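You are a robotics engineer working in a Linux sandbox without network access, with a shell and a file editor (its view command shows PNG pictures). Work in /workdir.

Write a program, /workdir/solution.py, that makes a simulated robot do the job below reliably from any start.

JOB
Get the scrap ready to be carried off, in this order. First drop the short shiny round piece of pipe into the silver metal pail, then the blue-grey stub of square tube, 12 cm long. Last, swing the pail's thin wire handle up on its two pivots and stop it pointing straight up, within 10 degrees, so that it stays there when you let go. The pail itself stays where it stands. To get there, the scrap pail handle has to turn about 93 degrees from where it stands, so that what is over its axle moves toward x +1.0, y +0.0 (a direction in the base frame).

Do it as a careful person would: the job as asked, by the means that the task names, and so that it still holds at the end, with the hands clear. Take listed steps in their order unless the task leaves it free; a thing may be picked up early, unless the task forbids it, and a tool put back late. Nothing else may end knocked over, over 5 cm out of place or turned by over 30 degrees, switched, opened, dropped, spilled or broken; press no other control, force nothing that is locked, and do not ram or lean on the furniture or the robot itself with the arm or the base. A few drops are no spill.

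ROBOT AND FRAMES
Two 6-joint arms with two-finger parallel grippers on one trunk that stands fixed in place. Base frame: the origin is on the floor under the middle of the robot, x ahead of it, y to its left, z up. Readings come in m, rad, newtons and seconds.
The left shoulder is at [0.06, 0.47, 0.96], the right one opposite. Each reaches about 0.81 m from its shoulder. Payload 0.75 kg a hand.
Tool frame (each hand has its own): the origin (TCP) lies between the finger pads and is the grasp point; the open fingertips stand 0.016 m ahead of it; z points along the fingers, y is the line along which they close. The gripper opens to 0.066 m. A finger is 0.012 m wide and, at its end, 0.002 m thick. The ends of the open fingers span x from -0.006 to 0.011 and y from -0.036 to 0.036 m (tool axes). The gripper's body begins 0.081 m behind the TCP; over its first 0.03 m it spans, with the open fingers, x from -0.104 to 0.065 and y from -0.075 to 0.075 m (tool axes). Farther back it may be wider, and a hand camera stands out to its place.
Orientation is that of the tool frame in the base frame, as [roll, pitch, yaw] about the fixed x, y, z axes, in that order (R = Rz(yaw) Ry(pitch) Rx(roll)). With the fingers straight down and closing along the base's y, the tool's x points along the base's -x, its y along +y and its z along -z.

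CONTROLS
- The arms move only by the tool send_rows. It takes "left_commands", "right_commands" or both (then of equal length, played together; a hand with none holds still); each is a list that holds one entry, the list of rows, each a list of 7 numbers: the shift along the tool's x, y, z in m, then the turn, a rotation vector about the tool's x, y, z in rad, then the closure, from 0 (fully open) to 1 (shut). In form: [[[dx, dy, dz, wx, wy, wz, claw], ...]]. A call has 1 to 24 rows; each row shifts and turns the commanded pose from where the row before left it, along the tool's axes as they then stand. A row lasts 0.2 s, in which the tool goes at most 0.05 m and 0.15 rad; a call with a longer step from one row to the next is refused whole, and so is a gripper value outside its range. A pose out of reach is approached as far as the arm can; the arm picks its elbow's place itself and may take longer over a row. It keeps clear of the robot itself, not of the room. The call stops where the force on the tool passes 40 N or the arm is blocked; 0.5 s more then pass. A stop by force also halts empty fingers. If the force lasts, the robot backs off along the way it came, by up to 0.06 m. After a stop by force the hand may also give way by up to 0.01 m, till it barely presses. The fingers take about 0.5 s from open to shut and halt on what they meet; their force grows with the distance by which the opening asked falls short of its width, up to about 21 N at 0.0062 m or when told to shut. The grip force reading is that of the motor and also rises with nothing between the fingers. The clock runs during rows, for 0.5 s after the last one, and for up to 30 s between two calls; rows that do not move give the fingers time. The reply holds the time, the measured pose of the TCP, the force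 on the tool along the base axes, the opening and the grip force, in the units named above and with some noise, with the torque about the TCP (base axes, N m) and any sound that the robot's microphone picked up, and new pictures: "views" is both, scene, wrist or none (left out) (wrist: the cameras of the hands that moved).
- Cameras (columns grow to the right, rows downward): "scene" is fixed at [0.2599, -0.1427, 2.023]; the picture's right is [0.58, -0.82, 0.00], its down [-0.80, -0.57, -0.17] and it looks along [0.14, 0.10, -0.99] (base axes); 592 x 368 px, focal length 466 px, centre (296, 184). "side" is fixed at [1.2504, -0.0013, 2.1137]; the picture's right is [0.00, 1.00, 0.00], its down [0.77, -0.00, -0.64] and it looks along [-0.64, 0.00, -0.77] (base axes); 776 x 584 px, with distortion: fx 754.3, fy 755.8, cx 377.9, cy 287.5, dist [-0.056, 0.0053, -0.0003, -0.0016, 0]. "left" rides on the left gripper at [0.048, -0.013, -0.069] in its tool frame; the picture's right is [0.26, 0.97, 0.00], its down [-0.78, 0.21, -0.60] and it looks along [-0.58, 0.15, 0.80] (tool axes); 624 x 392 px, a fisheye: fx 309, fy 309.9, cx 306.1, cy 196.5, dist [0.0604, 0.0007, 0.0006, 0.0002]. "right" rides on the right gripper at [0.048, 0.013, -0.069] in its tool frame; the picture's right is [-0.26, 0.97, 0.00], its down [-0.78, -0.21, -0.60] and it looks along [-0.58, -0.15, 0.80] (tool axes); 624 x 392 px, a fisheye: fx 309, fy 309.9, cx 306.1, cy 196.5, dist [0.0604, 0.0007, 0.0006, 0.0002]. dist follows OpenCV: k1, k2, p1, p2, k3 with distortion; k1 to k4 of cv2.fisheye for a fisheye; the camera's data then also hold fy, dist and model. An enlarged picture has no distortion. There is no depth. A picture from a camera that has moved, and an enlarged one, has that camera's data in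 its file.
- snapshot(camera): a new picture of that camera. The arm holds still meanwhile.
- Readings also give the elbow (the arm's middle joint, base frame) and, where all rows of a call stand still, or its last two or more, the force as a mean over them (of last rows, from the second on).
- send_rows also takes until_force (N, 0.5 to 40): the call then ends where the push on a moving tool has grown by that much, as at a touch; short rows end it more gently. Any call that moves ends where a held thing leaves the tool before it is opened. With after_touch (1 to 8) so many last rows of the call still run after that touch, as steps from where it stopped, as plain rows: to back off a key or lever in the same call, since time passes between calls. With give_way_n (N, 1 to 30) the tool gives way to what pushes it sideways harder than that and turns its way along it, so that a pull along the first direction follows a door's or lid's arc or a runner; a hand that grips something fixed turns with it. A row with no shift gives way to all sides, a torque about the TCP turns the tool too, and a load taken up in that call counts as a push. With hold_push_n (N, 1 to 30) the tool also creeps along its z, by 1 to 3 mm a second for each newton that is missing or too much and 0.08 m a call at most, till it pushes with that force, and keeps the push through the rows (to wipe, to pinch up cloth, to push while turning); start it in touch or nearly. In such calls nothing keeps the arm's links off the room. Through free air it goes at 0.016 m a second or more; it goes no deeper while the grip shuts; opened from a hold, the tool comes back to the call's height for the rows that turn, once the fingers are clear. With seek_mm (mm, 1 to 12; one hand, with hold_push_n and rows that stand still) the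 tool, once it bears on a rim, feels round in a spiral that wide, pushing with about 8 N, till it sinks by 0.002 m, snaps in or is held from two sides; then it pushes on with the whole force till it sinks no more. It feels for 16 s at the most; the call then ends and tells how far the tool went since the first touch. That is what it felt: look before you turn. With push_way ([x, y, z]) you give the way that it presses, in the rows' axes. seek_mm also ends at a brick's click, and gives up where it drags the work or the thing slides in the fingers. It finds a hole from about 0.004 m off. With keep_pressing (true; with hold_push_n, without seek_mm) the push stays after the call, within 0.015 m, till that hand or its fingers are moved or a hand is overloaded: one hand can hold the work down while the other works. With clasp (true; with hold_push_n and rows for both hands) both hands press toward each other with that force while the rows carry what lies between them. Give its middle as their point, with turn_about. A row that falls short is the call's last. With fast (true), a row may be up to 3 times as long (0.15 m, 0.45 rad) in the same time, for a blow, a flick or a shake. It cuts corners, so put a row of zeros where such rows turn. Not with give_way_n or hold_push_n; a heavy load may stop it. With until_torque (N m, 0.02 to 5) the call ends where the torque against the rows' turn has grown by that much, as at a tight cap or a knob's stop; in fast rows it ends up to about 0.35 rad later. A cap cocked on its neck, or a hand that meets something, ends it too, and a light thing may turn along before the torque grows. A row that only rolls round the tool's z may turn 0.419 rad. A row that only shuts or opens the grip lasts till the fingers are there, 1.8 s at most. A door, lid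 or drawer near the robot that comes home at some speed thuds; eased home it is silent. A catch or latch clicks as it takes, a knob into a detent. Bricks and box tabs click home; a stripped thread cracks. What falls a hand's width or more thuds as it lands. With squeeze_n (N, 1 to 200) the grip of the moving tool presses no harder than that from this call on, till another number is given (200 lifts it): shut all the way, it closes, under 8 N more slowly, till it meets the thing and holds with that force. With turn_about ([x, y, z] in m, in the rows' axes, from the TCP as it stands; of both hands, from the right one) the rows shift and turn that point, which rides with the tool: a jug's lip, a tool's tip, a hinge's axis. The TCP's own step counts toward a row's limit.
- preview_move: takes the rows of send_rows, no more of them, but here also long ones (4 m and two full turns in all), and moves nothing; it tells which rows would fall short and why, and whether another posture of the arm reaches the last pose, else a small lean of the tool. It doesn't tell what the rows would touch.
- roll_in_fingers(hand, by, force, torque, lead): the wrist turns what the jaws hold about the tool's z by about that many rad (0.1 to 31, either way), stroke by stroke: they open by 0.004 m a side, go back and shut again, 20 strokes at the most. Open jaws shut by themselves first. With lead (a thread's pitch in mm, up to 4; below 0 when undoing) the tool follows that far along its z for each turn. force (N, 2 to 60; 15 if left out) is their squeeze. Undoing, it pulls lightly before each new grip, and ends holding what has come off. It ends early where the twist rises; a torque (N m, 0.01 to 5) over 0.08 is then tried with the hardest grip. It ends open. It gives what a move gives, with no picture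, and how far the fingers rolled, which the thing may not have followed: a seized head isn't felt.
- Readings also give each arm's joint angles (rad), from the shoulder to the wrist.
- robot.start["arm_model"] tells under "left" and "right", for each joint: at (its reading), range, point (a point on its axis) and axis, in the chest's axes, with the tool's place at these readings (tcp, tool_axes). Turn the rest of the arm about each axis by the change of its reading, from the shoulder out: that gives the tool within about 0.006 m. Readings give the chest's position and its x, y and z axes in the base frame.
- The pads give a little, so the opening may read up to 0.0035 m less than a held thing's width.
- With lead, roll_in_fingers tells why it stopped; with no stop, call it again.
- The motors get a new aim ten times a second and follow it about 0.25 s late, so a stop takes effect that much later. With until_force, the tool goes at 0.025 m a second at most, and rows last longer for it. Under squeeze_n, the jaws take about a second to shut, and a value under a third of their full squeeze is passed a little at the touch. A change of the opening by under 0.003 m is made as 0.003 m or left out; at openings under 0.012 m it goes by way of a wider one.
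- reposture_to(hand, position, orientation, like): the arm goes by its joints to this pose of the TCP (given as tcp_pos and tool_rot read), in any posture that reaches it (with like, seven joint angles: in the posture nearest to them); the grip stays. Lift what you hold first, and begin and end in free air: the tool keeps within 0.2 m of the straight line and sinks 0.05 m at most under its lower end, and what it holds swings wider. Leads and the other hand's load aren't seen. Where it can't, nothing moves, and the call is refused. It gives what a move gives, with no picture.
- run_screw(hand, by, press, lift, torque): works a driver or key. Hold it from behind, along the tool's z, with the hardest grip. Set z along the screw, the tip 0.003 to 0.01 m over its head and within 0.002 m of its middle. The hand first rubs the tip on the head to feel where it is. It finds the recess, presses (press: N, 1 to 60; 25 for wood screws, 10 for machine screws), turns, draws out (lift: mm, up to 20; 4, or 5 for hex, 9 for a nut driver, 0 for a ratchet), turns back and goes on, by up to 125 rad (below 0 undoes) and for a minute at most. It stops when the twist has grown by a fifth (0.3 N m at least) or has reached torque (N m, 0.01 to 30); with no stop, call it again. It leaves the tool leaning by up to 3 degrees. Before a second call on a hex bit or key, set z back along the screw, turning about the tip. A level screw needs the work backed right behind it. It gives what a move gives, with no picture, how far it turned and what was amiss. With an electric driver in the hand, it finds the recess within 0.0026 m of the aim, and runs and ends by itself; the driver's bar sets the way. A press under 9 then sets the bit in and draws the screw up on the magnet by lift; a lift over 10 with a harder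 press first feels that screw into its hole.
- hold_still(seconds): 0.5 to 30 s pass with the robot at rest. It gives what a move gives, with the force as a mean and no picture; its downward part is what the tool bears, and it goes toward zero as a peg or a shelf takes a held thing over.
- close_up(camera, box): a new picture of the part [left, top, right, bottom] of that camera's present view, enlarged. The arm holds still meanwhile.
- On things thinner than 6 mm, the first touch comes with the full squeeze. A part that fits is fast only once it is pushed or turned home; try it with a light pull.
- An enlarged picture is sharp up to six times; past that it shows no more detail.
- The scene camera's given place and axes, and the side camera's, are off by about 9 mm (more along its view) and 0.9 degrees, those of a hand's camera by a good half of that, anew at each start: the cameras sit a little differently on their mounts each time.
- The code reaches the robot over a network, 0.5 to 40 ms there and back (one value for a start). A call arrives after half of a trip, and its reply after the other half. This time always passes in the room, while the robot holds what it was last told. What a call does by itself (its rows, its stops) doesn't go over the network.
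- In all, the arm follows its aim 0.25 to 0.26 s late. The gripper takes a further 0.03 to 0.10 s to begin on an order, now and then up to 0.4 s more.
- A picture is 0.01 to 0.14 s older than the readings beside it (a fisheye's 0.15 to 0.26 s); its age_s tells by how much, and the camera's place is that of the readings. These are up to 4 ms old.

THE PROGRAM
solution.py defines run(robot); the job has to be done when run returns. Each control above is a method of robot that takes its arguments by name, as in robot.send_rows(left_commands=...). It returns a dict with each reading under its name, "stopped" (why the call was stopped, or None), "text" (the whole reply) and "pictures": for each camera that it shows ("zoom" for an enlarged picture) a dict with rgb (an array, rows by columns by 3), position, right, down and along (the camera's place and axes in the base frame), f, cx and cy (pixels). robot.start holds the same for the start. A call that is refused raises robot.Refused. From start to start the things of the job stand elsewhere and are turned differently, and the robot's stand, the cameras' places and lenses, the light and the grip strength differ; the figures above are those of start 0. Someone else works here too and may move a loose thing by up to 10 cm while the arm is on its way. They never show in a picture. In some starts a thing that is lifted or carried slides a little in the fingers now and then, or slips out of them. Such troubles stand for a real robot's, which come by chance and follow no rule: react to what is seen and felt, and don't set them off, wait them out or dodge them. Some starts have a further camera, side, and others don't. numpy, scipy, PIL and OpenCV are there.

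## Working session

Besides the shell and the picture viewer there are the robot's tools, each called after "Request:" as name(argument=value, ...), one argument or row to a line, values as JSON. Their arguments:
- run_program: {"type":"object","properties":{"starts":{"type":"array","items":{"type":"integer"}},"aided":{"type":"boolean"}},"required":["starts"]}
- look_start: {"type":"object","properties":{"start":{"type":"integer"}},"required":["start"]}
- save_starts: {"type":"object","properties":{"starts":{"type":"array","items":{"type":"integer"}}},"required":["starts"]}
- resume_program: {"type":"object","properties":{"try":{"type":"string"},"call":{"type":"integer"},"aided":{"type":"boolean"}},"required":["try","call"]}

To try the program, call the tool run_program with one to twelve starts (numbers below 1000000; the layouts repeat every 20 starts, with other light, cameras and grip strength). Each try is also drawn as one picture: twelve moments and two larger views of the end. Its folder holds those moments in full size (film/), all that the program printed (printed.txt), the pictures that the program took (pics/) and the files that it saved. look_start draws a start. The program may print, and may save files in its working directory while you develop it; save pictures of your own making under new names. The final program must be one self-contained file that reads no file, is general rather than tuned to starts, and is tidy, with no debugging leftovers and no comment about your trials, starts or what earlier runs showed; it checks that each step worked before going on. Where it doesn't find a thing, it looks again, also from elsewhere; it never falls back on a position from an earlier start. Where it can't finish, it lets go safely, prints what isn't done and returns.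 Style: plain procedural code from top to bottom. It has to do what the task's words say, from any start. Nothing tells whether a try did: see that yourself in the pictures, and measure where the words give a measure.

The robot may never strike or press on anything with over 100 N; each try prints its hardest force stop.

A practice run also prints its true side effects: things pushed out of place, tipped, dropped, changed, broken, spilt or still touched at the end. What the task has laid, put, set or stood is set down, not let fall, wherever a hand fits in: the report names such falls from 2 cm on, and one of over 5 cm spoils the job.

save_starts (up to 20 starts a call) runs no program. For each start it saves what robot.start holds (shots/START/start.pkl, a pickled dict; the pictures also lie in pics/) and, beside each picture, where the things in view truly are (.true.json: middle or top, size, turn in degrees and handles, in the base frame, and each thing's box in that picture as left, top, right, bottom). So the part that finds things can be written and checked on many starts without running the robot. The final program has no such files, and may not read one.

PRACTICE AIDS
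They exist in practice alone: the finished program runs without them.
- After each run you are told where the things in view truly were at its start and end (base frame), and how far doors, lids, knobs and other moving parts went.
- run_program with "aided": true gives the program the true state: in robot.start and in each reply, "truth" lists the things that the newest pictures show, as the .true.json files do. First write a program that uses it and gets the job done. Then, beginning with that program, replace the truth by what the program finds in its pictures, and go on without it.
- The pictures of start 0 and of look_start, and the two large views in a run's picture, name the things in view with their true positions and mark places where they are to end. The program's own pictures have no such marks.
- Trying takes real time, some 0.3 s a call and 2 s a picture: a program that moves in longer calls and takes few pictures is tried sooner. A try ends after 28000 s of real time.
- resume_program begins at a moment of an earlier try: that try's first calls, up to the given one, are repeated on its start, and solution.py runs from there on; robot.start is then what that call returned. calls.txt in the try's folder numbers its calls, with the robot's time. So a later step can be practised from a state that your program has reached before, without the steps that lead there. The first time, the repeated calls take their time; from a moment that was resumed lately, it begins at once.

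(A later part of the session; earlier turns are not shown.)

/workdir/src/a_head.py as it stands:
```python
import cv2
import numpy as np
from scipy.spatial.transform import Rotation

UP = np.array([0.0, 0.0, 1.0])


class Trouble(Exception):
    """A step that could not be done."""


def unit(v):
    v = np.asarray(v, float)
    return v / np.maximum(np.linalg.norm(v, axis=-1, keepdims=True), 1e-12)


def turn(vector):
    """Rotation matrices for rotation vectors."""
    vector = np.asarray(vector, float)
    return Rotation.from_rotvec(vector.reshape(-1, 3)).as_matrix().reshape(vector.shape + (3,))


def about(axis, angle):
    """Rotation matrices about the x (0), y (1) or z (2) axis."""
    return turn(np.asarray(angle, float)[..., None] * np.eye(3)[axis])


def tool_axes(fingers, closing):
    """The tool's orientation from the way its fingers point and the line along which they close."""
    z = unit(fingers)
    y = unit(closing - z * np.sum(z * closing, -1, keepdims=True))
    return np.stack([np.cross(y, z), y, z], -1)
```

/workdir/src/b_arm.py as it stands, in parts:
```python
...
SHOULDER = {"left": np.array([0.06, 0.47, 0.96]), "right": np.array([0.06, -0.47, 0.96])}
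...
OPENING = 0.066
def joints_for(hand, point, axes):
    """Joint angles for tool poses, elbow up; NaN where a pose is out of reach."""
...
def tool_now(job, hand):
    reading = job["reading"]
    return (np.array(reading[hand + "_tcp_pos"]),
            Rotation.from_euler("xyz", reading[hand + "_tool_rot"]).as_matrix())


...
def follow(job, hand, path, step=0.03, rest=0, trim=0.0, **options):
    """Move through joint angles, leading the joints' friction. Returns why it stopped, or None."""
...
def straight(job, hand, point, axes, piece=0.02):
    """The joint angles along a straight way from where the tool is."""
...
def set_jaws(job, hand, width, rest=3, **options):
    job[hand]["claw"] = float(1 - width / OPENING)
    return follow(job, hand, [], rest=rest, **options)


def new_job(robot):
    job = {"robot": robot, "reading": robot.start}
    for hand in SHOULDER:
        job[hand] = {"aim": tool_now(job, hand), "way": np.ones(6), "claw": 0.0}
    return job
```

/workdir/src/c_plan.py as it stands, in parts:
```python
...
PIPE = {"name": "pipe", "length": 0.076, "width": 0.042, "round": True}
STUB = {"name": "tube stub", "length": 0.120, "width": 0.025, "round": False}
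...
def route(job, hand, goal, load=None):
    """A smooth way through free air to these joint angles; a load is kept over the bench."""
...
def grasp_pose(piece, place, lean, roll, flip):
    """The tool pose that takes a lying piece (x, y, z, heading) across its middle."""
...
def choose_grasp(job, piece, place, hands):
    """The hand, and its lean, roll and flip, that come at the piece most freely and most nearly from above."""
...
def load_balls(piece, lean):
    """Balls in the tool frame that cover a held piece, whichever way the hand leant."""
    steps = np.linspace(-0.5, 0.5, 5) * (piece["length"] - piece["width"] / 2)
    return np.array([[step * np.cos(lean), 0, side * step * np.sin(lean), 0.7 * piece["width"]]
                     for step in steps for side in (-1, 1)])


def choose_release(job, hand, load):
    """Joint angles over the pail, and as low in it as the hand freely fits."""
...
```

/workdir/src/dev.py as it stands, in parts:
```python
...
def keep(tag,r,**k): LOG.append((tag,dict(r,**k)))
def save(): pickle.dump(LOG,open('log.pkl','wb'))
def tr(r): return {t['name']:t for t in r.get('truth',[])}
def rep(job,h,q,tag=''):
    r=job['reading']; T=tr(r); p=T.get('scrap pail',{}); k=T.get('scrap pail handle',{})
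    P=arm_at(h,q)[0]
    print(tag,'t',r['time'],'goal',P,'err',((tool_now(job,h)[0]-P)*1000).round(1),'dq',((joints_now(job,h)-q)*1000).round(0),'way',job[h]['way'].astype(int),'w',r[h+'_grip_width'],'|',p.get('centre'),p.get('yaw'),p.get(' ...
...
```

```bash
cd /workdir; cat src/c_plan.py src/dev.py lib0.py summ.py show.py t_plan.py
```

```text
# ---------------------------------------------------------------- planning

BENCH = 0.80
PAIL_FOOT, PAIL_MOUTH, PAIL_TOP = 0.105, 0.138, 1.06
PIVOT_HEIGHT, HANDLE_REACH, HANDLE_HALF_SPAN = 1.04, 0.146, 0.138
PIPE = {"name": "pipe", "length": 0.076, "width": 0.042, "round": True}
STUB = {"name": "tube stub", "length": 0.120, "width": 0.025, "round": False}

# Balls (x, y, z, radius) in the tool frame that cover the open hand.
FINGERTIP_BALLS = np.array([[0, side * y, z, radius] for side in (-1, 1)
                            for y, z, radius in ((0.035, 0.010, 0.006), (0.039, -0.005, 0.011),
                                                 (0.043, -0.025, 0.017))])
HAND_BALLS = np.array([[x, side * y, z, radius] for side in (-1, 1)
                       for x, y, z, radius in ((0.012, 0.048, -0.055, 0.018), (-0.012, 0.048, -0.055, 0.018),
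                                               (0.0, 0.055, -0.1, 0.03), (0.05, 0.01, -0.072, 0.018))]
                      + [[0, 0, -0.1, 0.038], [-0.083, 0, -0.102, 0.032], [-0.045, 0, -0.115, 0.022],
                         [0, 0, -0.15, 0.036], [0, 0, -0.2, 0.042]])


def search(score, middle, spread, rounds=20, count=200):
    """Maximise score(candidates) by drawing candidates round the best so far. Returns the best and its score."""
    draw = np.random.default_rng(0)
    best = middle = np.array(middle, float)
    scatter = np.diag(np.square(spread))
    for _ in range(rounds):
        tried = draw.multivariate_normal(middle, scatter, count, check_valid="ignore")
        tried[0] = best
        marks = np.nan_to_num(score(tried), nan=-1e9)
        elite = tried[np.argsort(-marks)[:count // 8]]
        off = elite - middle
        scatter = 0.3 * scatter + 0.7 * off.T @ off / len(elite)
        best, middle = elite[0], elite.mean(0)
    return best, marks.max()


def placed(balls, point, axes):
    """The middles of balls given in the tool frame, in the base frame."""
    return point[..., None, :] + balls[:, :3] @ np.swapaxes(axes, -1, -2)


def pail_gap(pail, points):
    """Distance from the pail's wall, its rim and the ring in which its lowered handle lies."""
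    out = np.linalg.norm(points[..., :2] - pail[:2], axis=-1)
    slant = np.array([PAIL_MOUTH - 0.005 - PAIL_FOOT, PAIL_TOP - BENCH])
    across, up = out - PAIL_FOOT, points[..., 2] - BENCH
    share = np.clip((across * slant[0] + up * slant[1]) / (slant @ slant), 0, 1)
    wall = np.hypot(across - share * slant[0], up - share * slant[1]) - 0.005
    return np.minimum(wall, np.hypot(out - HANDLE_REACH, points[..., 2] - PIVOT_HEIGHT) - 0.008)


def room_gap(points):
    """Distance from the bench, and from the robot's own deck and mast."""
    deck = np.maximum(points[..., 2] - 0.84, points[..., 0] - 0.19)
    mast = np.linalg.norm(points[..., :2] - [-0.12, 0.0], axis=-1) - 0.05
    return np.minimum(points[..., 2] - BENCH, np.minimum(deck, mast))


def clearance(hand, joints, pail, load=None, low=False):
    """The least free space round the arm and its load; when low, the fingers may come down to the bench."""
    point, axes, wrist, elbow = arm_at(hand, joints)
    share = np.linspace(0.15, 1, 6)[:, None]
    forearm = wrist[..., None, :] + share * (elbow - wrist)[..., None, :]
    tips = FINGERTIP_BALLS if load is None else np.vstack([FINGERTIP_BALLS, load])
    gap = np.inf
    for points, radius, anywhere in ((forearm, 0.05, True), (placed(HAND_BALLS, point, axes), HAND_BALLS[:, 3], True),
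                                     (placed(tips, point, axes), tips[:, 3], not low)):
        free = np.minimum(pail_gap(pail, points), room_gap(points) if anywhere else np.inf)
        gap = np.minimum(gap, (free - radius).min(-1))
    return gap


def strain(joints):
    """A cost that grows as joints near the ends of their ranges; NaN out of reach."""
    spare = np.minimum(joints - JOINT_LOW, JOINT_HIGH - joints)
    return np.sum(np.maximum(0.15 - spare, 0) + 20 * np.maximum(-spare, 0), -1)


def route(job, hand, goal, load=None):
    """A smooth way through free air to these joint angles; a load is kept over the bench."""
    start = joints_now(job, hand)
    pail = job["pail"]
    share = np.linspace(0, 1, 25)[:, None]
    line = start + share * (goal - start)
    ends = clearance(hand, np.array([start, goal]), pail, load) - 0.003
    wanted = np.minimum(0.05, np.minimum(ends[0] + 0.15 * share[:, 0], ends[1] + 0.15 * (1 - share[:, 0])))
    nearest = min(arm_at(hand, start)[0][0], pail[0] - 0.12) if load is not None else -np.inf

    def bent(bends):
        return line + 3 * share * (1 - share) * ((1 - share) * bends[..., None, :6] + share * bends[..., None, 6:])

    def score(bends):
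        ways = bent(bends)
        points = arm_at(hand, ways)[0]
        tight = np.maximum(wanted - clearance(hand, ways, pail, load), 0)
        return -(np.linalg.norm(np.diff(points, axis=1), axis=-1).sum(1) + 0.1 * np.sum(bends**2, 1)
                 + 20 * tight.sum(1) + 10 * np.maximum(nearest - points[..., 0], 0).sum(1)
                 + 0.1 * strain(ways).sum(1))

    way = bent(search(score, np.zeros(12), np.full(12, 0.25), rounds=14, count=120)[0])
    if clearance(hand, way, pail, load).min() < min(0.01, ends.min() - 0.003):
        raise Trouble("no free way for the %s arm" % hand)
    return way[1:]


def grasp_pose(piece, place, lean, roll, flip):
    """The tool pose that takes a lying piece (x, y, z, heading) across its middle."""
    along = np.array([np.cos(place[3]), np.sin(place[3]), 0.0])
    across = np.cross(UP, along)
    lean, roll, flip = (np.asarray(value, float)[..., None] for value in (lean, roll, flip))
    closing = np.cos(roll) * across + np.sin(roll) * UP
    down = np.sin(roll) * across - np.cos(roll) * UP
    axes = tool_axes(np.cos(lean) * down + np.sin(lean) * along, flip * closing)
    sinks = TIP * np.cos(lean) * np.cos(roll) + 0.036 * np.abs(np.sin(roll)) + 0.006 * np.abs(np.sin(lean))
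    raised = np.maximum(sinks + 0.006 - piece["width"] / 2, 0) / np.cos(roll)
    return place[:3] - raised * down, axes


def choose_grasp(job, piece, place, hands):
    """The hand, and its lean, roll and flip, that come at the piece most freely and most nearly from above."""
    rolls = np.radians([-14, -7, 0, 7, 14]) if piece["round"] else [0.0]
    ways = np.array(np.meshgrid(np.radians(np.arange(-50, 51, 5)), rolls, [-1, 1])).reshape(3, -1).T
    point, axes = grasp_pose(piece, place, *ways.T)
    line = point[:, None] - np.array([0, 0.03, 0.06, 0.1])[:, None] * axes[:, None, :, 2]
    best = None
    for hand in hands:
        joints = joints_for(hand, line, axes[:, None])
        good = within_range(joints).all(1)
        if not good.any():
            continue
        gap = clearance(hand, joints[good], job["pail"], low=True).min(1)
        cost = (30 * np.maximum(0.045 - gap, 0) + ways[good, 0]**2 + 4 * ways[good, 1]**2
                + strain(joints[good]).max(1) + 0.03 * np.abs(joints[good, 0, 5] - joints_now(job, hand)[5])
                + np.linalg.norm(place[:3] - SHOULDER[hand]) + 10 * (gap < 0.006))
        if best is None or cost.min() < best[0]:
            best = cost.min(), hand, ways[good][np.argmin(cost)]
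    if best is None or best[0] > 10:
        raise Trouble("no hand can get at the " + piece["name"])
    return best[1:]


def load_balls(piece, lean):
    """Balls in the tool frame that cover a held piece, whichever way the hand leant."""
    steps = np.linspace(-0.5, 0.5, 5) * (piece["length"] - piece["width"] / 2)
    return np.array([[step * np.cos(lean), 0, side * step * np.sin(lean), 0.7 * piece["width"]]
                     for step in steps for side in (-1, 1)])


def choose_release(job, hand, load):
    """Joint angles over the pail, and as low in it as the hand freely fits."""
    pail = job["pail"]
    bearing = np.arctan2(*(pail[:2] - SHOULDER[hand][:2])[::-1])

    def poses(ways):
        axes = about(2, bearing + ways[..., 3]) @ about(1, np.pi - ways[..., 4]) @ about(2, ways[..., 5])
        point = np.array([pail[0], pail[1], PAIL_TOP]) + ways[..., :3]
        line = point[..., None, :] + np.array([0, 0.025, 0.05])[:, None] * unit(UP - axes[..., 2])[..., None, :]
        return joints_for(hand, line, axes[..., None, :, :]), point, axes

    def score(ways):
        joints, point, axes = poses(ways)
        gap = clearance(hand, np.nan_to_num(joints), pail, load).min(1)
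        out = np.linalg.norm(placed(load, point, axes)[..., :2] - pail[:2], axis=-1) + load[:, 3]
        return -(ways[:, 2] + 20 * np.maximum(0.032 - gap, 0) + 20 * np.maximum(out.max(1) - 0.095, 0)
                 + 0.3 * strain(joints).max(1) + 0.2 * ways[:, 5]**2 + 0.02 * ways[:, 3]**2)

    best, mark = search(score, [0, 0, 0.06, 0, 1.2, 0], [0.03, 0.03, 0.04, 0.2, 0.3, 0.1], rounds=25)
    if mark < -0.5:
        raise Trouble("the %s hand cannot reach over the pail" % hand)
    return poses(best)[0][::-1]

import pickle
np.set_printoptions(precision=4,suppress=True,linewidth=200)
LOG=[]
def keep(tag,r,**k): LOG.append((tag,dict(r,**k)))
def save(): pickle.dump(LOG,open('log.pkl','wb'))
def tr(r): return {t['name']:t for t in r.get('truth',[])}
def rep(job,h,q,tag=''):
    r=job['reading']; T=tr(r); p=T.get('scrap pail',{}); k=T.get('scrap pail handle',{})
    P=arm_at(h,q)[0]
    print(tag,'t',r['time'],'goal',P,'err',((tool_now(job,h)[0]-P)*1000).round(1),'dq',((joints_now(job,h)-q)*1000).round(0),'way',job[h]['way'].astype(int),'w',r[h+'_grip_width'],'|',p.get('centre'),p.get('yaw'),p.get('tilt'),k.get('now'),k.get('handles'),r['stopped'] or '')
def jmove(job,h,q,**k):
    q0=joints_now(job,h); n=int(abs(q-q0).max()/.08)+1
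    return follow(job,h,q0+(q-q0)*np.arange(1,n+1)[:,None]/n,**k)
import numpy as np, cv2, pickle
from scipy.spatial.transform import Rotation as Rot
np.set_printoptions(precision=4,suppress=True,linewidth=200)
def unit(v):
    v=np.asarray(v,float); return v/np.linalg.norm(v,axis=-1,keepdims=True)
def rv(v): return Rot.from_rotvec(v).as_matrix()
def lg(R): return Rot.from_matrix(R).as_rotvec()
def frame(z,y):
    z=unit(z); y=np.asarray(y,float); y=unit(y-z*(y@z)); return np.column_stack([np.cross(y,z),y,z])
def pose(r,h): return np.array(r[h+'_tcp_pos']),Rot.from_euler('xyz',r[h+'_tool_rot']).as_matrix()
def camR(c): return np.column_stack([c['right'],c['down'],c['along']])
def project(c,P):
    q=(np.asarray(P,float)-c['position'])@camR(c)
    m=c.get('model')
    if m=='fisheye':
        r=np.hypot(q[...,0],q[...,1])+1e-12; th=np.arctan2(r,q[...,2]); k=c['dist']; t2=th*th
        s=th*(1+t2*(k[0]+t2*(k[1]+t2*(k[2]+t2*k[3]))))/r
        x,y=q[...,0]*s,q[...,1]*s
    else:
        x,y=q[...,0]/q[...,2],q[...,1]/q[...,2]
        if m=='radial':
            k1,k2,p1,p2,k3=c['dist']; r2=x*x+y*y; g=1+r2*(k1+r2*(k2+r2*k3))
            x,y=x*g+2*p1*x*y+p2*(r2+2*x*x),y*g+p1*(r2+2*y*y)+2*p2*x*y
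    return np.stack([c['cx']+c['f']*x,c['cy']+c.get('fy',c['f'])*y],-1)
def rays(c,uv):
    uv=np.asarray(uv,float); x=(uv[...,0]-c['cx'])/c['f']; y=(uv[...,1]-c['cy'])/c.get('fy',c['f'])
    m=c.get('model')
    if m=='fisheye':
        rd=np.hypot(x,y)+1e-12; th=rd.copy(); k=c['dist']
        for _ in range(12):
            t2=th*th; th=rd/(1+t2*(k[0]+t2*(k[1]+t2*(k[2]+t2*k[3]))))
        d=np.stack([x/rd*np.sin(th),y/rd*np.sin(th),np.cos(th)],-1)
    else:
        if m=='radial':
            k1,k2,p1,p2,k3=c['dist']; x0,y0=x,y
            for _ in range(8):
                r2=x*x+y*y; g=1+r2*(k1+r2*(k2+r2*k3))
                x,y=(x0-2*p1*x*y-p2*(r2+2*x*x))/g,(y0-p1*(r2+2*y*y)-2*p2*x*y)/g
        d=unit(np.stack([x,y,np.ones_like(x)],-1))
    return d@camR(c).T
def onplane(c,uv,z):
    d=rays(c,uv); return c['position']+d*((z-c['position'][2])/d[...,2])[...,None]
def fk(m,q):
    R=np.eye(3); t=np.zeros(3); pts=[];axs=[]
    for i in range(7):
        a=np.array(m['axis'][i]);p=np.array(m['point'][i])
        pts.append(R@p+t+[0,0,.96]);axs.append(R@a)
        Ri=rv(a*(q[i]-m['at'][i])); t=t+R@(p-Ri@p); R=R@Ri
    return R@np.array(m['tcp'])+t+[0,0,.96],R@np.array(m['tool_axes']).T,np.array(pts),np.array(axs)
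def ik(m,p,R,q):
    q=np.array(q,float); lo,hi=np.array(m['range']).T
    for _ in range(100):
        P,Q,pts,axs=fk(m,q)
        e=np.r_[p-P,.2*lg(R@Q.T)]
        if np.linalg.norm(e)<2e-4: break
        J=np.vstack([np.cross(axs,P-pts).T,.2*axs.T])
        dq=J.T@np.linalg.solve(J@J.T+1e-4*np.eye(6),e)
        q=np.clip(q+dq/max(1,abs(dq).max()/.3),lo,hi)
    return q,np.linalg.norm(e)
CMD={};LAST={};CLAW={'left':0,'right':0}
def init(robot):
    LAST['r']=robot.start
    for h in('left','right'): CMD[h]=pose(robot.start,h)
def goto(robot,h,p,R,claw=None,step=.03,turn=.12,rest=1,**kw):
    if claw is not None: CLAW[h]=claw
    p0,R0=CMD[h]; p=np.array(p,float); w=lg(R0.T@R)
    n=int(max(1,np.ceil(np.linalg.norm(p-p0)/step),np.ceil(np.linalg.norm(w)/turn)))
    rows=[]
    for i in range(n):
        Ri=R0@rv(w*i/n); rows.append([*map(float,Ri.T@(p-p0)/n),*map(float,w/n),CLAW[h]])
    rows+=[[0,0,0,0,0,0,CLAW[h]]]*rest
    for i in range(0,len(rows),24):
        k=dict(kw)
        if i+24<len(rows): k.pop('views',None)
        r=robot.send_rows(**{h+'_commands':[rows[i:i+24]]},**k)
        if r['stopped']: print('STOP',r['stopped']); CMD[h]=pose(r,h); LAST['r']=r; return r
    CMD[h]=(p,R); LAST['r']=r
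    P,Q=pose(r,h)
    print(h,'t',r['time'],'cmd',p,'err mm',(P-p)*1000,'deg',np.degrees(lg(Q@R.T)).round(2),'F',r[h+'_wrist_force'],'w',r[h+'_grip_width'],r[h+'_grasp_force'],'q',r[h+'_joint angles'])
    return r
LOG=[]
def keep(tag,r):
    LOG.append((tag,r)); 
def save():
    pickle.dump(LOG,open('log.pkl','wb'))

def zoomat(robot,cam,c,P,half):
    H,W=c['rgb'].shape[:2]
    u,v=project(c,P); u=np.clip(u,half,W-half); v=np.clip(v,half,H-half)
    return robot.close_up(camera=cam,box=[float(u-half),float(v-half),float(u+half),float(v+half)])
import pickle,json,glob,sys
import numpy as np
def truth(s):
    T={}
    for f in sorted(glob.glob(f'shots/{s}/pics/*.true.json')):
        for t in json.load(open(f))['things']:
            T.setdefault(t['name'],t)
    return T
if __name__=='__main__':
  for s in map(int,sys.argv[1:]):
    st=pickle.load(open(f'shots/{s}/start.pkl','rb'))
    T=truth(s)
    print('==',s,list(st['pictures']),st['pictures']['scene']['position'],st['pictures']['scene']['f'],st['pictures']['scene']['rgb'].shape,st['left_tcp_pos'],st['right_tcp_pos'],st['chest position'])
    for n,t in T.items():
        if n in('pipe offcut','scrap pail','marked tube stub'): print('   ',n,t['centre'],t['size'],t['yaw'],t['tilt'],t['foot_top_z'])
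        elif n=='scrap pail handle': print('   ',n,{k:v for k,v in t.items() if k not in('name','box','moves')})
    print('    others',[(n,t['centre'][:2]) for n,t in T.items() if n not in ('pipe offcut','scrap pail','marked tube stub','scrap pail handle')])
import pickle,sys,glob,cv2
from mont import mont
d=sys.argv[1] if sys.argv[1]!='last' else sorted(glob.glob('runs/*'))[-1]
L=pickle.load(open(d+'/log.pkl','rb'))
ims=[]
for i,(t,r) in enumerate(L):
    if t=='start': continue
    for c,p in r['pictures'].items():
        im=p['rgb'][...,::-1].copy(); cv2.putText(im,f'{i} {t} {c}',(5,18),0,.6,(0,255,255),2); ims.append(im)
n=int(sys.argv[2]) if len(sys.argv)>2 else 9
for k in range(0,len(ims),n): cv2.imwrite(f'v/m{k//n}.png',mont(ims[k:k+n],3))
print(d,len(ims))
exec(open('src/a_head.py').read()+open('src/b_arm.py').read()+open('src/c_plan.py').read()+open('src/dev.py').read())
from summ import truth
import time
for s in range(20):
    class R: start=pickle.load(open(f'shots/{s}/start.pkl','rb'))
    job=new_job(R); T=truth(s); job['pail']=np.array(T['scrap pail']['centre'][:2])
    for piece,n in((PIPE,'pipe offcut'),(STUB,'marked tube stub')):
        t0=time.time()
        place=np.r_[T[n]['centre'],np.radians(T[n]['yaw'])]
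        h,w=choose_grasp(job,piece,place,['left','right'])
        p,A=grasp_pose(piece,place,*w); q=joints_for(h,p,A)
        load=load_balls(piece,w[0]); rel=choose_release(job,h,load)
        P,Ax=arm_at(h,rel[-1])[:2]
        way=route(job,h,joints_for(h,p-.1*A[:,2],A))
        print(s,piece['name'],h,np.degrees(w[:2]).round(),w[2],'gap %.3f'%clearance(h,q,job['pail'],low=True),'q',q.round(2),'rel',(P-np.r_[job['pail'],0]).round(3),'tilt %.0f'%np.degrees(np.arccos(-Ax[2,2])),'gap %.3f'%clearance(h,rel,job['pail'],load).min(),rel[-1].round(2),'t %.1f'%(time.time()-t0))
```

View /workdir/start0/pics/000_side.png

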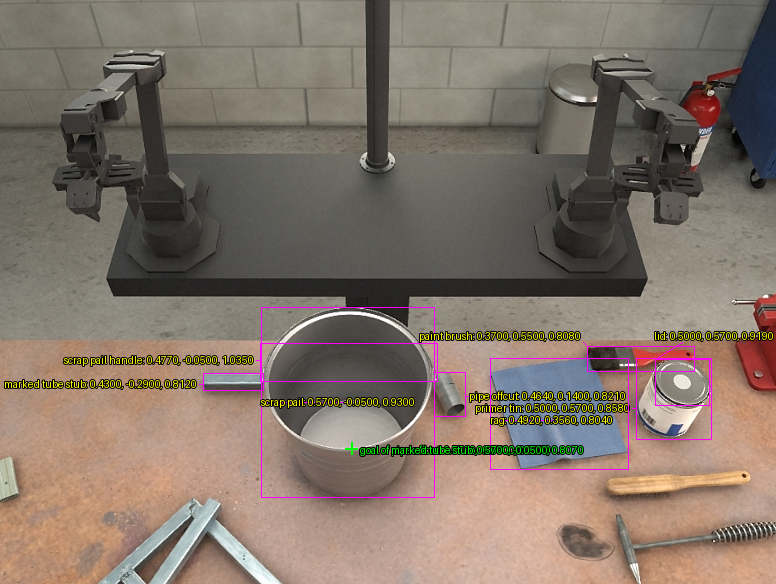

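```bash
cd /workdir; cat e5.py; cat shots/0/pics/000_scene.true.json | head -c 2500; ls shots/0/pics; cat mont.py
```

```text
def run(robot):
    job=new_job(robot); keep('start',robot.start)
    T=tr(robot.start); c=np.array(T['scrap pail handle']['pivot'])
    h='right' if c[1]<=0 else 'left'; s=1 if h=='right' else -1
    def U(pitch): return tool_axes(np.array([np.cos(pitch),0,-np.sin(pitch)]),np.array([0,0,-s*1.]))
    def at(a,d,pitch,dz):
        R=U(pitch); return joints_for(h,c+[-.146*np.sin(a),0,.146*np.cos(a)+dz]+(d-.016)*R[:,2],R)
    P0=np.radians(20)
    q=at(np.radians(93),-.08,P0,.04); jmove(job,h,q); rep(job,h,q)
    set_jaws(job,h,.024)
    q=at(np.radians(93),-.02,P0,.008); jmove(job,h,q,views='wrist',rest=1); rep(job,h,q,'pre'); keep('pre',job['reading'])
    q=at(np.radians(93),DEPTH,P0,.008); follow(job,h,straight(job,h,*arm_at(h,q)[:2],piece=.006),views='wrist',rest=1); rep(job,h,q,'in'); keep('in',job['reading'])
    for a in (88,84,81,78,75,70,60,50,40):
        pitch=P0*np.interp(a,[40,93],[0,1])
        q=at(np.radians(a),np.interp(a,[60,75],[.018,DEPTH]),pitch,.008+.010)
        follow(job,h,straight(job,h,*arm_at(h,q)[:2],piece=.006),views='wrist',rest=1); rep(job,h,q,str(a)); keep(str(a),job['reading'])
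    job[h]['claw']=1.
    q=at(np.radians(40),.018,0,.008)
    follow(job,h,[q],rest=3,squeeze_n=5,views='wrist'); rep(job,h,q,'shut'); keep('shut',job['reading'])
    for a in (25,10,0):
        q=at(np.radians(a),.018,0,.005)
        follow(job,h,straight(job,h,*arm_at(h,q)[:2],piece=.008),views='wrist',rest=1); rep(job,h,q,str(a)); keep(str(a),job['reading'])
    set_jaws(job,h,.066,views='wrist'); rep(job,h,q,'open'); keep('open',job['reading'])
    for d in (0,-.02,-.06):
        q=at(0,d,0,.005)
        follow(job,h,straight(job,h,*arm_at(h,q)[:2],piece=.008),views='both' if d<-.05 else 'wrist',rest=1); rep(job,h,q,str(d)); keep(str(d),job['reading'])
    r=robot.hold_still(seconds=10)
    save()
{"time_s": 0.0, "things": [{"name": "pipe offcut", "centre": [0.464, 0.14, 0.821], "size": [0.076, 0.042, 0.042], "yaw": -161.0, "tilt": 0, "foot_top_z": [0.8, 0.842], "box": [237, 125, 260, 157]}, {"name": "scrap pail", "centre": [0.57, -0.05, 0.93], "size": [0.28, 0.276, 0.26], "yaw": -90.0, "tilt": 0, "foot_top_z": [0.8, 1.06], "box": [274, 62, 403, 190]}, {"name": "marked tube stub", "centre": [0.43, -0.29, 0.812], "size": [0.12, 0.025, 0.025], "yaw": -90.0, "tilt": 0, "foot_top_z": [0.8, 0.825], "box": [353, 228, 398, 264]}, {"name": "scrap pail handle", "centre": [0.477, -0.05, 1.035], "handles": [[0.424, -0.05, 1.032]], "moves": "turns", "axis": [0.0, -1.0, 0.0], "pivot": [0.57, -0.05, 1.04], "now": 93.0, "shut_open": [93.0, -93.0], "box": [270, 88, 394, 192]}, {"name": "lid", "centre": [0.5, 0.57, 0.919], "size": [0.105, 0.105, 0.004], "yaw": -90.0, "tilt": 0, "foot_top_z": [0.918, 0.921], "box": [98, 7, 137, 43]}, {"name": "paint brush", "centre": [0.37, 0.55, 0.808], "size": [0.22, 0.051, 0.017], "yaw": -88.0, "tilt": 2, "foot_top_z": [0.799, 0.818], "handles": [[0.368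, 0.614, 0.808]], "box": [74, 62, 146, 114]}, {"name": "primer tin", "centre": [0.5, 0.57, 0.858], "size": [0.106, 0.106, 0.117], "yaw": -90.0, "tilt": 0, "foot_top_z": [0.8, 0.917], "box": [97, 6, 153, 65]}, {"name": "rag", "centre": [0.492, 0.356, 0.804], "corners": [[0.618, 0.269, 0.803], [0.584, 0.479, 0.803], [0.367, 0.447, 0.802], [0.403, 0.231, 0.804]], "top_z": 0.817, "own_corners": [[0.367, 0.447, 0.802], [0.403, 0.231, 0.804], [0.618, 0.269, 0.803], [0.584, 0.479, 0.803]], "lies_open": 1.0, "box": [139, 41, 245, 142]}]}000_left.json
000_left.png
000_left.true.json
000_right.json
000_right.png
000_right.true.json
000_scene.json
000_scene.png
000_scene.true.json
000_side.json
000_side.png
000_side.true.json
import pickle,sys,cv2,numpy as np
def mont(ims,cols):
    h=max(i.shape[0] for i in ims);w=max(i.shape[1] for i in ims)
    rows=(len(ims)+cols-1)//cols
    M=np.zeros((rows*h,cols*w,3),np.uint8)
    for k,i in enumerate(ims):
        M[k//cols*h:k//cols*h+i.shape[0],k%cols*w:k%cols*w+i.shape[1]]=i
    return M
if __name__=='__main__':
    cam=sys.argv[1];out=sys.argv[2]
    ims=[]
    for s in sys.argv[3:]:
        st=pickle.load(open(f'shots/{s}/start.pkl','rb'))
        if cam in st['pictures']:
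            im=st['pictures'][cam]['rgb'][...,::-1].copy();cv2.putText(im,s,(5,20),0,0.7,(0,255,255),2);ims.append(im)
    cv2.imwrite(out,mont(ims,3))
```

```bash
cd /workdir; cat > e6.py <<'EOF'
def snap(job,tag,h=None):
    r=job['reading']; keep(tag,r,hand=h)
def run(robot):
    job=new_job(robot); keep('start',robot.start)
    T=tr(robot.start); job['pail']=np.array(T['scrap pail']['centre'][:2])
    known=dict(T)
    for piece,n in((PIPE,'pipe offcut'),(STUB,'marked tube stub')):
        def where():
            known.update(tr(job['reading'])); t=known[n]
            return np.r_[t['centre'],np.radians(t['yaw'])]
        place=where()
        h,w=choose_grasp(job,piece,place,['left','right'])
        p,A=grasp_pose(piece,place,*w)
        print(n,h,w,place)
        print(follow(job,h,route(job,h,joints_for(h,p-.1*A[:,2],A)),rest=2,views='both'))
        snap(job,n+' hover',h)
        place=where(); print('now',place)
        h,w=choose_grasp(job,piece,place,[h])
        p,A=grasp_pose(piece,place,*w)
        print(follow(job,h,straight(job,h,p-.1*A[:,2],A)))
        print(follow(job,h,straight(job,h,p-.045*A[:,2],A),rest=2,views='wrist'))
        snap(job,n+' near',h)
        print(follow(job,h,straight(job,h,p,A,.01),step=.012,rest=2,views='wrist'))
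        snap(job,n+' at',h); print('err',tool_now(job,h)[0]-p, where())
        set_jaws(job,h,0,rest=5,views='wrist'); snap(job,n+' shut',h); print('w',job['reading'][h+'_grip_width'],job['reading'][h+'_grasp_force'],where())
        print(follow(job,h,straight(job,h,p-.08*A[:,2],A)))
        load=load_balls(piece,w[0]); rel=choose_release(job,h,load)
        print(follow(job,h,np.vstack([route(job,h,rel[0],load),rel[1:]]),rest=2,views='both'))
        snap(job,n+' over',h); print('w',job['reading'][h+'_grip_width'],where())
        set_jaws(job,h,OPENING,rest=5,views='both'); snap(job,n+' dropped',h); print(job['reading']['text'])
        home=joints_for(h,np.array([.3,SHOULDER[h][1],1.16]),tool_axes([0,0,-1],np.array([0,1.,0])))
        follow(job,h,rel[::-1])
        print(follow(job,h,route(job,h,home)))
    c=np.r_[job['pail'],1.04]
    h='right' if c[1]<=0 else 'left'; s=1 if h=='right' else -1
    R=tool_axes([1,0,0],np.array([0,0,-s*1.]))
    q=joints_for(h,c+[-.146-.10,0,.018],R)
    print(follow(job,h,route(job,h,q),rest=2,views='both')); snap(job,'pail 100',h); rep(job,h,q)
    for d in(.065,.04):
        print(follow(job,h,straight(job,h,c+[-.146-d,0,.018],R),rest=2,views='wrist')); snap(job,'pail %d'%(d*1000),h)
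    save()
EOF
cat src/a_head.py src/b_arm.py src/c_plan.py src/dev.py e6.py > solution.py
```

```text
(no output)
```

Request:
run_program(
  starts=[0,1,3,4],
  aided=true,
)

```text
start 0: the program ran to its end; ended at 63 s after 28 calls; force stops 5, the hardest at 40 N; side effects: none; picture: runs/010_start0/film.png
truly, at the start (base frame, m): pipe offcut middle [0.464, 0.14, 0.821], turned -161.0 degrees; scrap pail middle [0.57, -0.05, 0.93], turned -90.0 degrees; marked tube stub middle [0.43, -0.29, 0.812], turned -90.0 degrees; scrap pail handle middle [0.477, -0.05, 1.035], turned to 93.0 degrees (shut 93.0, open -93.0); lid middle [0.5, 0.57, 0.919], turned -90.0 degrees; paint brush middle [0.37, 0.55, 0.808], turned -88.0 degrees; primer tin middle [0.5, 0.57, 0.858], turned -90.0 degrees; rag middle [0.492, 0.356, 0.804], its own corners [[0.367, 0.447, 0.802], [0.403, 0.231, 0.804], [0.618, 0.269, 0.803], [0.584, 0.479, 0.803]], 100% lying open
truly, at the end (base frame, m): pipe offcut middle [0.62, -0.081, 0.825], turned 135.0 degrees; scrap pail middle [0.57, -0.05, 0.93], turned -90.0 degrees; marked tube stub middle [0.592, -0.1, 0.845], turned 49.0 degrees; scrap pail handle middle [0.477, -0.05, 1.035], turned to 93.0 degrees (shut 93.0, open -93.0)
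truly, parts that move: scrap pail handle turns from 93 (shut) to -93 (open) degrees: 93 at the start, 93 to 93 on the way, 93 at the end
5, 0.0, 0.01]
right_grip_width: 0.066
right_grasp_force: 0.0
right_joint angles: [0.0, -0.337, 0.0, 1.583, -0.003, 1.901, 0.003]
right_elbow: [0.0171, -0.47, 1.263]
left joints allow a turn about the tool's z of: [2.967, -2.967]
chest position: [-0.0, -0.0001, 0.9601]
chest axes: [[1.0, 0.0, 0.0], [0.0, 1.0, 0.0], [0.0, 0.0, 1.0]]
heard: thud
stops so far: 1, the hardest at 40 N
stopped in row 4 (left hand): the force on the tool passed its limit at 40 N (the readings are from after the stop); the commanded pose is now the measured one
marked tube stub right [0. 0. 1.] [ 0.43   -0.29    0.812  -1.5708]
None
now [ 0.43   -0.29    0.812  -1.5708]
None
None
None
err [ 0.0005 -0.0011  0.0035] [ 0.43   -0.29    0.812  -1.5708]
w 0.0245 20.2 [ 0.429  -0.29    0.813  -1.5533]
None
None
w 0.0245 [ 0.6    -0.064   1.07    0.6807]
time: 52.3
left_tcp_pos: [0.5902, -0.05, 1.06]
left_tool_rot: [2.982, 1.11, 2.196]
left_wrist_force: [-5.7, 11.9, -10.0]
left_mean force: [-3.42, 9.97, -9.32]
left_torque: [-0.18, -1.04, -1.14]
left_grip_width: 0.0653
left_grasp_force: 0.2
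left_joint angles: [0.778, 0.853, 0.0, 0.599, -0.014, 0.574, -0.065]
left_elbow: [0.2491, 0.2839, 1.1119]
right_tcp_pos: [0.6059, -0.0868, 1.0687]
right_tool_rot: [-3.086, 0.707, -2.489]
right_wrist_force: [-1.1, -23.2, 11.9]
right_mean force: [-3.8, -24.78, 10.02]
right_torque: [0.78, 0.64, 0.77]
right_grip_width: 0.0617
right_grasp_force: 0.0
right_joint angles: [0.623, 0.754, 0.0, 0.538, -0.04, 1.143, -0.007]
right_elbow: [0.262, -0.325, 1.138]
right joints allow a turn about the tool's z of: [2.967, -0.873]
chest position: [-0.0, -0.0001, 0.9601]
chest axes: [[1.0, 0.0, 0.0], [0.0, 1.0, 0.0], [0.0, 0.0, 1.0]]
heard: thud
stops so far: 3, the hardest at 40 N
stopped in row 2 (right hand): the force on the tool passed its limit at 40 N (the readings are from after the stop) (hand on the other arm); the commanded pose is now the measured one
stopped in row 5 (right hand): the force on the tool passed its limit at 40 N (the readings are from after the stop) (hand on the other arm); the commanded pose is now the measured one
 t 57.5 goal [ 0.324 -0.05   1.058] err [195.2 -37.   77.6] dq [-677.   83. -944. 1501. -220. -422.] way [ 1  1  1 -1  1  1] w 0.066 | [0.57, -0.05, 0.93] -90.0 0 93.0 [[0.424, -0.05, 1.032]] stopped in row 5 (right hand): the force on the tool passed its limit at 40 N (the readings are from after the stop) (hand on the other arm); the commanded pose is now the measured one
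None
None

start 1: the program ran to its end; ended at 73 s after 30 calls; force stops 0; side effects: none; picture: runs/010_start1/film.png
truly, at the start (base frame, m): pipe offcut middle [0.421, 0.235, 0.821], turned -153.0 degrees; scrap pail middle [0.47, 0.0, 0.93], turned -90.0 degrees; marked tube stub middle [0.33, -0.24, 0.812], turned -90.0 degrees; scrap pail handle middle [0.377, 0.0, 1.035], turned to 93.0 degrees (shut 93.0, open -93.0); lid middle [0.4, 0.62, 0.919], turned -90.0 degrees; primer tin middle [0.4, 0.62, 0.858], turned -90.0 degrees; paint brush middle [0.27, 0.6, 0.808], turned -88.0 degrees; rag middle [0.392, 0.406, 0.804], its own corners [[0.267, 0.497, 0.802], [0.303, 0.281, 0.804], [0.518, 0.319, 0.803], [0.484, 0.529, 0.803]], 100% lying open; wire brush middle [0.56, 0.6, 0.82], turned -87.0 degrees
truly, at the end (base frame, m): pipe offcut middle [0.509, -0.035, 0.825], turned 127.0 degrees; scrap pail middle [0.47, 0.0, 0.93], turned -90.0 degrees; marked tube stub middle [0.473, 0.011, 0.816], turned -128.0 degrees; scrap pail handle middle [0.377, 0.0, 1.035], turned to 93.0 degrees (shut 93.0, open -93.0); lid middle [0.4, 0.62, 0.919], turned -90.0 degrees; primer tin middle [0.4, 0.62, 0.858], turned -90.0 degrees; paint brush middle [0.27, 0.6, 0.808], turned -88.0 degrees; rag middle [0.392, 0.406, 0.804], its own corners [[0.267, 0.497, 0.802], [0.303, 0.281, 0.804], [0.518, 0.319, 0.803], [0.484, 0.529, 0.803]], 100% lying open; wire brush middle [0.56, 0.6, 0.82], turned -87.0 degrees
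truly, parts that move: scrap pail handle turns from 93 (shut) to -93 (open) degrees: 93 at the start, 93 to 93 on the way, 93 at the end
t left [ 0.2618  0.1222 -1.    ] [ 0.421   0.235   0.821  -2.6704]
None
now [ 0.421   0.235   0.821  -2.6704]
None
None
None
err [0.0002 0.0025 0.0031] [ 0.421   0.235   0.821  -2.6704]
w 0.0414 27.6 [ 0.419   0.242   0.821  -2.7402]
None
None
w 0.0414 [ 0.478  -0.003   0.949   2.2166]
time: 23.5
left_tcp_pos: [0.4737, -0.0018, 0.9559]
left_tool_rot: [3.128, 0.359, 2.29]
left_wrist_force: [4.5, -5.3, 5.0]
left_mean force: [5.6, -5.85, 5.84]
left_torque: [0.12, 0.24, 0.06]
left_grip_width: 0.0659
left_grasp_force: 0.0
left_joint angles: [0.855, 0.806, 0.0, 0.703, -0.016, 1.274, 0.007]
left_elbow: [0.2291, 0.275, 1.1248]
right_tcp_pos: [0.3007, -0.4699, 1.1583]
right_tool_rot: [3.14, -0.005, 3.138]
right_wrist_force: [-1.0, -0.1, -0.7]
right_mean force: [-0.35, -0.13, -0.23]
right_torque: [0.04, 0.01, 0.0]
right_grip_width: 0.0659
right_grasp_force: 0.0
right_joint angles: [0.0, -0.335, 0.0, 1.583, 0.002, 1.901, 0.002]
right_elbow: [0.0181, -0.4701, 1.2631]
left joints allow a turn about the tool's z of: [2.967, -2.967]
chest position: [0.0, -0.0, 0.96]
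chest axes: [[1.0, 0.0, 0.0], [0.0, 1.0, 0.0], [0.0, 0.0, 1.0]]
heard: thud
None
marked tube stub right [-0.1745  0.     -1.    ] [ 0.33   -0.24    0.812  -1.5708]
None
now [ 0.33   -0.24    0.812  -1.5708]
None
None
None
err [-0.0006 -0.0033  0.0004] [ 0.33   -0.24    0.812  -1.5708]
w 0.0244 28.1 [ 0.328  -0.24    0.813  -1.5533]
None
None
w 0.0244 [ 0.472   0.01    0.95   -2.2689]
time: 55.6
left_tcp_pos: [0.2967, 0.4719, 1.1595]
left_tool_rot: [3.14, -0.005, -3.14]
left_wrist_force: [4.5, -0.4, 0.1]
left_mean force: [3.64, -0.01, 0.39]
left_torque: [-0.04, -0.13, -0.03]
left_grip_width: 0.0659
left_grasp_force: 0.0
left_joint angles: [-0.005, -0.346, 0.0, 1.588, -0.002, 1.908, -0.005]
left_elbow: [0.0139, 0.47, 1.2622]
right_tcp_pos: [0.475, 0.0022, 0.9581]
right_tool_rot: [-3.133, 0.368, -2.283]
right_wrist_force: [12.7, 14.6, 6.2]
right_mean force: [7.37, 8.91, 3.32]
right_torque: [-0.29, 0.19, -0.01]
right_grip_width: 0.0659
right_grasp_force: 0.1
right_joint angles: [0.852, 0.803, 0.0, 0.703, -0.005, 1.267, -0.005]
right_elbow: [0.2292, -0.276, 1.1249]
right joints allow a turn about the tool's z of: [2.967, -2.967]
chest position: [0.0, -0.0, 0.96]
chest axes: [[1.0, 0.0, 0.0], [0.0, 1.0, 0.0], [0.0, 0.0, 1.0]]
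None
None
 t 70.5 goal [0.224 0.    1.058] err [ 0.  -1.5 -3.7] dq [ 0.  7.  8. -4.  8.  1.] way [ 1  1 -1 -1 -1  1] w 0.0659 | [0.47, 0.0, 0.93] -90.0 0 93.0 [[0.324, 0.0, 1.032]] 
None
None

start 3: the program ran to its end; ended at 71 s after 30 calls; force stops 0; side effects: none; picture: runs/010_start3/film.png
truly, at the start (base frame, m): pipe offcut middle [0.508, 0.261, 0.821], turned -167.0 degrees; scrap pail middle [0.52, 0.05, 0.93], turned -90.0 degrees; marked tube stub middle [0.38, -0.19, 0.812], turned -90.0 degrees; scrap pail handle middle [0.427, 0.05, 1.035], turned to 93.0 degrees (shut 93.0, open -93.0); lid middle [0.45, 0.67, 0.919], turned -90.0 degrees; rag middle [0.442, 0.456, 0.804], its own corners [[0.317, 0.547, 0.802], [0.353, 0.331, 0.804], [0.568, 0.369, 0.803], [0.534, 0.579, 0.803]], 100% lying open; paint brush middle [0.32, 0.65, 0.808], turned -88.0 degrees; primer tin middle [0.45, 0.67, 0.858], turned -90.0 degrees
truly, at the end (base frame, m): pipe offcut middle [0.512, -0.012, 0.825], turned 146.0 degrees; scrap pail middle [0.52, 0.05, 0.93], turned -90.0 degrees; marked tube stub middle [0.518, 0.045, 0.839], turned -128.0 degrees; scrap pail handle middle [0.428, 0.05, 1.035], turned to 93.0 degrees (shut 93.0, open -93.0)
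truly, parts that move: scrap pail handle turns from 93 (shut) to -93 (open) degrees: 93 at the start, 93 to 93 on the way, 93 at the end
pipe offcut left [ 0.4363  0.2443 -1.    ] [ 0.508   0.261   0.821  -2.9147]
None
now [ 0.508   0.261   0.821  -2.9147]
None
None
None
err [-0.0001  0.0016  0.0011] [ 0.508   0.261   0.821  -2.9147]
w 0.0413 30.1 [ 0.507   0.264   0.821  -2.9147]
None
None
w 0.0413 [0.533  0.049  0.942  2.3736]
time: 23.6
left_tcp_pos: [0.5222, 0.049, 0.9504]
left_tool_rot: [3.126, 0.353, 2.386]
left_wrist_force: [-18.8, 17.8, -6.9]
left_mean force: [-9.06, 8.48, -2.47]
left_torque: [-0.16, -0.27, 0.0]
left_grip_width: 0.066
left_grasp_force: 0.0
left_joint angles: [0.744, 0.799, 0.0, 0.735, -0.012, 1.257, -0.01]
left_elbow: [0.2491, 0.2971, 1.127]
right_tcp_pos: [0.3004, -0.4694, 1.1586]
right_tool_rot: [3.14, -0.007, -3.14]
right_wrist_force: [0.0, 0.8, 0.2]
right_mean force: [-0.07, -0.18, -0.23]
right_torque: [0.04, -0.03, 0.0]
right_grip_width: 0.066
right_grasp_force: 0.1
right_joint angles: [0.002, -0.335, 0.0, 1.583, 0.002, 1.902, 0.0]
right_elbow: [0.0179, -0.4698, 1.2629]
left joints allow a turn about the tool's z of: [2.967, -2.967]
chest position: [0.0001, 0.0001, 0.96]
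chest axes: [[1.0, 0.0, 0.0], [0.0, 1.0, 0.0], [0.0, 0.0, 1.0]]
None
marked tube stub right [-0.1745  0.     -1.    ] [ 0.38   -0.19    0.812  -1.5708]
None
now [ 0.38   -0.19    0.812  -1.5708]
None
None
None
err [-0.0002 -0.003   0.0007] [ 0.38   -0.19    0.812  -1.5708]
w 0.0242 29.5 [ 0.38   -0.19    0.812  -1.5708]
None
None
w 0.0242 [ 0.547   0.084   1.015  -2.3038]
time: 54.5
left_tcp_pos: [0.2958, 0.4716, 1.1598]
left_tool_rot: [3.14, -0.007, -3.136]
left_wrist_force: [5.3, -0.4, 2.0]
left_mean force: [4.97, 0.16, 1.62]
left_torque: [-0.04, -0.01, 0.02]
left_grip_width: 0.066
left_grasp_force: 0.0
left_joint angles: [-0.003, -0.349, 0.0, 1.59, -0.003, 1.909, 0.0]
left_elbow: [0.013, 0.47, 1.2618]
right_tcp_pos: [0.5426, 0.0776, 1.0255]
right_tool_rot: [-3.128, 0.941, -2.286]
right_wrist_force: [6.4, 7.6, 6.1]
right_mean force: [-0.38, -0.9, 2.78]
right_torque: [-0.39, 0.18, 0.0]
right_grip_width: 0.066
right_grasp_force: 0.1
right_joint angles: [0.85, 0.897, 0.0, 0.532, -0.014, 0.773, 0.007]
right_elbow: [0.2389, -0.2662, 1.1009]
right joints allow a turn about the tool's z of: [2.967, -2.967]
chest position: [0.0001, 0.0001, 0.96]
chest axes: [[1.0, 0.0, 0.0], [0.0, 1.0, 0.0], [0.0, 0.0, 1.0]]
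None
None
 t 68.3 goal [0.274 0.05  1.058] err [-0.1  3.8 -2.2] dq [ 0. -4. 18.  2.  5. -2.] way [-1  1  1  1 -1 -1] w 0.066 | [0.52, 0.05, 0.93] -90.0 0 93.0 [[0.374, 0.05, 1.032]] 
None
None

start 4: the program ran to its end; ended at 72 s after 30 calls; force stops 0; side effects: none; picture: runs/010_start4/film.png
truly, at the start (base frame, m): pipe offcut middle [0.393, 0.156, 0.821], turned 96.0 degrees; scrap pail middle [0.52, -0.05, 0.93], turned -90.0 degrees; marked tube stub middle [0.38, -0.29, 0.812], turned -90.0 degrees; scrap pail handle middle [0.427, -0.05, 1.035], turned to 93.0 degrees (shut 93.0, open -93.0); lid middle [0.45, 0.57, 0.919], turned -90.0 degrees; paint brush middle [0.32, 0.55, 0.808], turned -88.0 degrees; primer tin middle [0.45, 0.57, 0.858], turned -90.0 degrees; rag middle [0.442, 0.356, 0.804], its own corners [[0.317, 0.447, 0.802], [0.353, 0.231, 0.804], [0.568, 0.269, 0.803], [0.534, 0.479, 0.803]], 100% lying open
truly, at the end (base frame, m): pipe offcut middle [0.558, -0.094, 0.825], turned -46.0 degrees; scrap pail middle [0.52, -0.05, 0.93], turned -90.0 degrees; marked tube stub middle [0.362, -0.286, 0.812], turned -78.0 degrees; scrap pail handle middle [0.427, -0.05, 1.035], turned to 93.0 degrees (shut 93.0, open -93.0); lid middle [0.45, 0.57, 0.919], turned -90.0 degrees; paint brush middle [0.32, 0.55, 0.808], turned -88.0 degrees; primer tin middle [0.45, 0.57, 0.858], turned -90.0 degrees; rag middle [0.442, 0.356, 0.804], its own corners [[0.317, 0.447, 0.802], [0.353, 0.231, 0.804], [0.568, 0.269, 0.803], [0.534, 0.479, 0.803]], 100% lying open
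truly, parts that move: scrap pail handle turns from 93 (shut) to -93 (open) degrees: 93 at the start, 93 to 93 on the way, 93 at the end
1  1.6755]
None
None
None
err [0.0002 0.0019 0.0009] [0.393  0.156  0.821  1.6755]
w 0.0414 25.0 [0.392  0.156  0.821  1.7104]
None
None
w 0.0409 [ 0.543  -0.081   1.02   -0.7854]
time: 22.9
left_tcp_pos: [0.5441, -0.078, 1.0185]
left_tool_rot: [3.11, 0.935, 2.264]
left_wrist_force: [7.2, -7.0, 4.8]
left_mean force: [1.92, -1.19, 2.56]
left_torque: [0.3, 0.4, -0.03]
left_grip_width: 0.0659
left_grasp_force: 0.1
left_joint angles: [0.85, 0.908, 0.0, 0.532, -0.012, 0.766, -0.009]
left_elbow: [0.2401, 0.265, 1.098]
right_tcp_pos: [0.3, -0.4695, 1.1585]
right_tool_rot: [3.138, -0.005, 3.14]
right_wrist_force: [-0.4, 0.3, 0.3]
right_mean force: [0.29, -0.03, 0.24]
right_torque: [-0.02, -0.02, -0.04]
right_grip_width: 0.066
right_grasp_force: 0.1
right_joint angles: [0.0, -0.337, 0.0, 1.585, 0.003, 1.901, 0.002]
right_elbow: [0.0168, -0.4699, 1.2631]
left joints allow a turn about the tool's z of: [2.967, -2.967]
chest position: [-0.0001, 0.0001, 0.9598]
chest axes: [[1.0, 0.0, 0.0], [0.0, 1.0, 0.0], [0.0, 0.0, 1.0]]
heard: thud
None
marked tube stub right [0. 0. 1.] [ 0.38   -0.29    0.812  -1.5708]
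None
now [ 0.38   -0.29    0.812  -1.5708]
None
None
None
err [-0.0003 -0.0003  0.0027] [ 0.38   -0.29    0.812  -1.5708]
w 0.0244 25.0 [ 0.38   -0.29    0.812  -1.5359]
stopped in row 5 (right hand): the held thing left the tool; the commanded pose is now the measured one
None
w 0.0 [ 0.362  -0.286   0.812  -1.3614]
time: 55.0
left_tcp_pos: [0.2975, 0.4694, 1.1598]
left_tool_rot: [3.136, 0.001, 3.137]
left_wrist_force: [-1.5, 0.8, -0.2]
left_mean force: [-0.81, 0.66, -0.47]
left_torque: [-0.08, 0.02, -0.04]
left_grip_width: 0.0659
left_grasp_force: 0.0
left_joint angles: [0.007, -0.349, 0.0, 1.59, -0.005, 1.901, 0.0]
left_elbow: [0.0129, 0.4699, 1.262]
right_tcp_pos: [0.5216, -0.0469, 0.9612]
right_tool_rot: [-3.14, 0.367, -2.396]
right_wrist_force: [-22.7, -20.8, -5.9]
right_mean force: [-16.13, -14.53, -3.38]
right_torque: [0.13, -0.31, -0.01]
right_grip_width: 0.0656
right_grasp_force: 0.0
right_joint angles: [0.742, 0.792, 0.0, 0.716, 0.0, 1.269, -0.003]
right_elbow: [0.2481, -0.2971, 1.128]
right joints allow a turn about the tool's z of: [2.967, -2.967]
chest position: [-0.0001, 0.0001, 0.9598]
chest axes: [[1.0, 0.0, 0.0], [0.0, 1.0, 0.0], [0.0, 0.0, 1.0]]
None
None
 t 69.1 goal [ 0.274 -0.05   1.058] err [-1.2 -3.4  2.9] dq [  3. -11.  15.  -7.   8.  -1.] way [ 1  1  1 -1 -1  1] w 0.0656 | [0.52, -0.05, 0.93] -90.0 0 93.0 [[0.374, -0.05, 1.032]] 
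None
None
```

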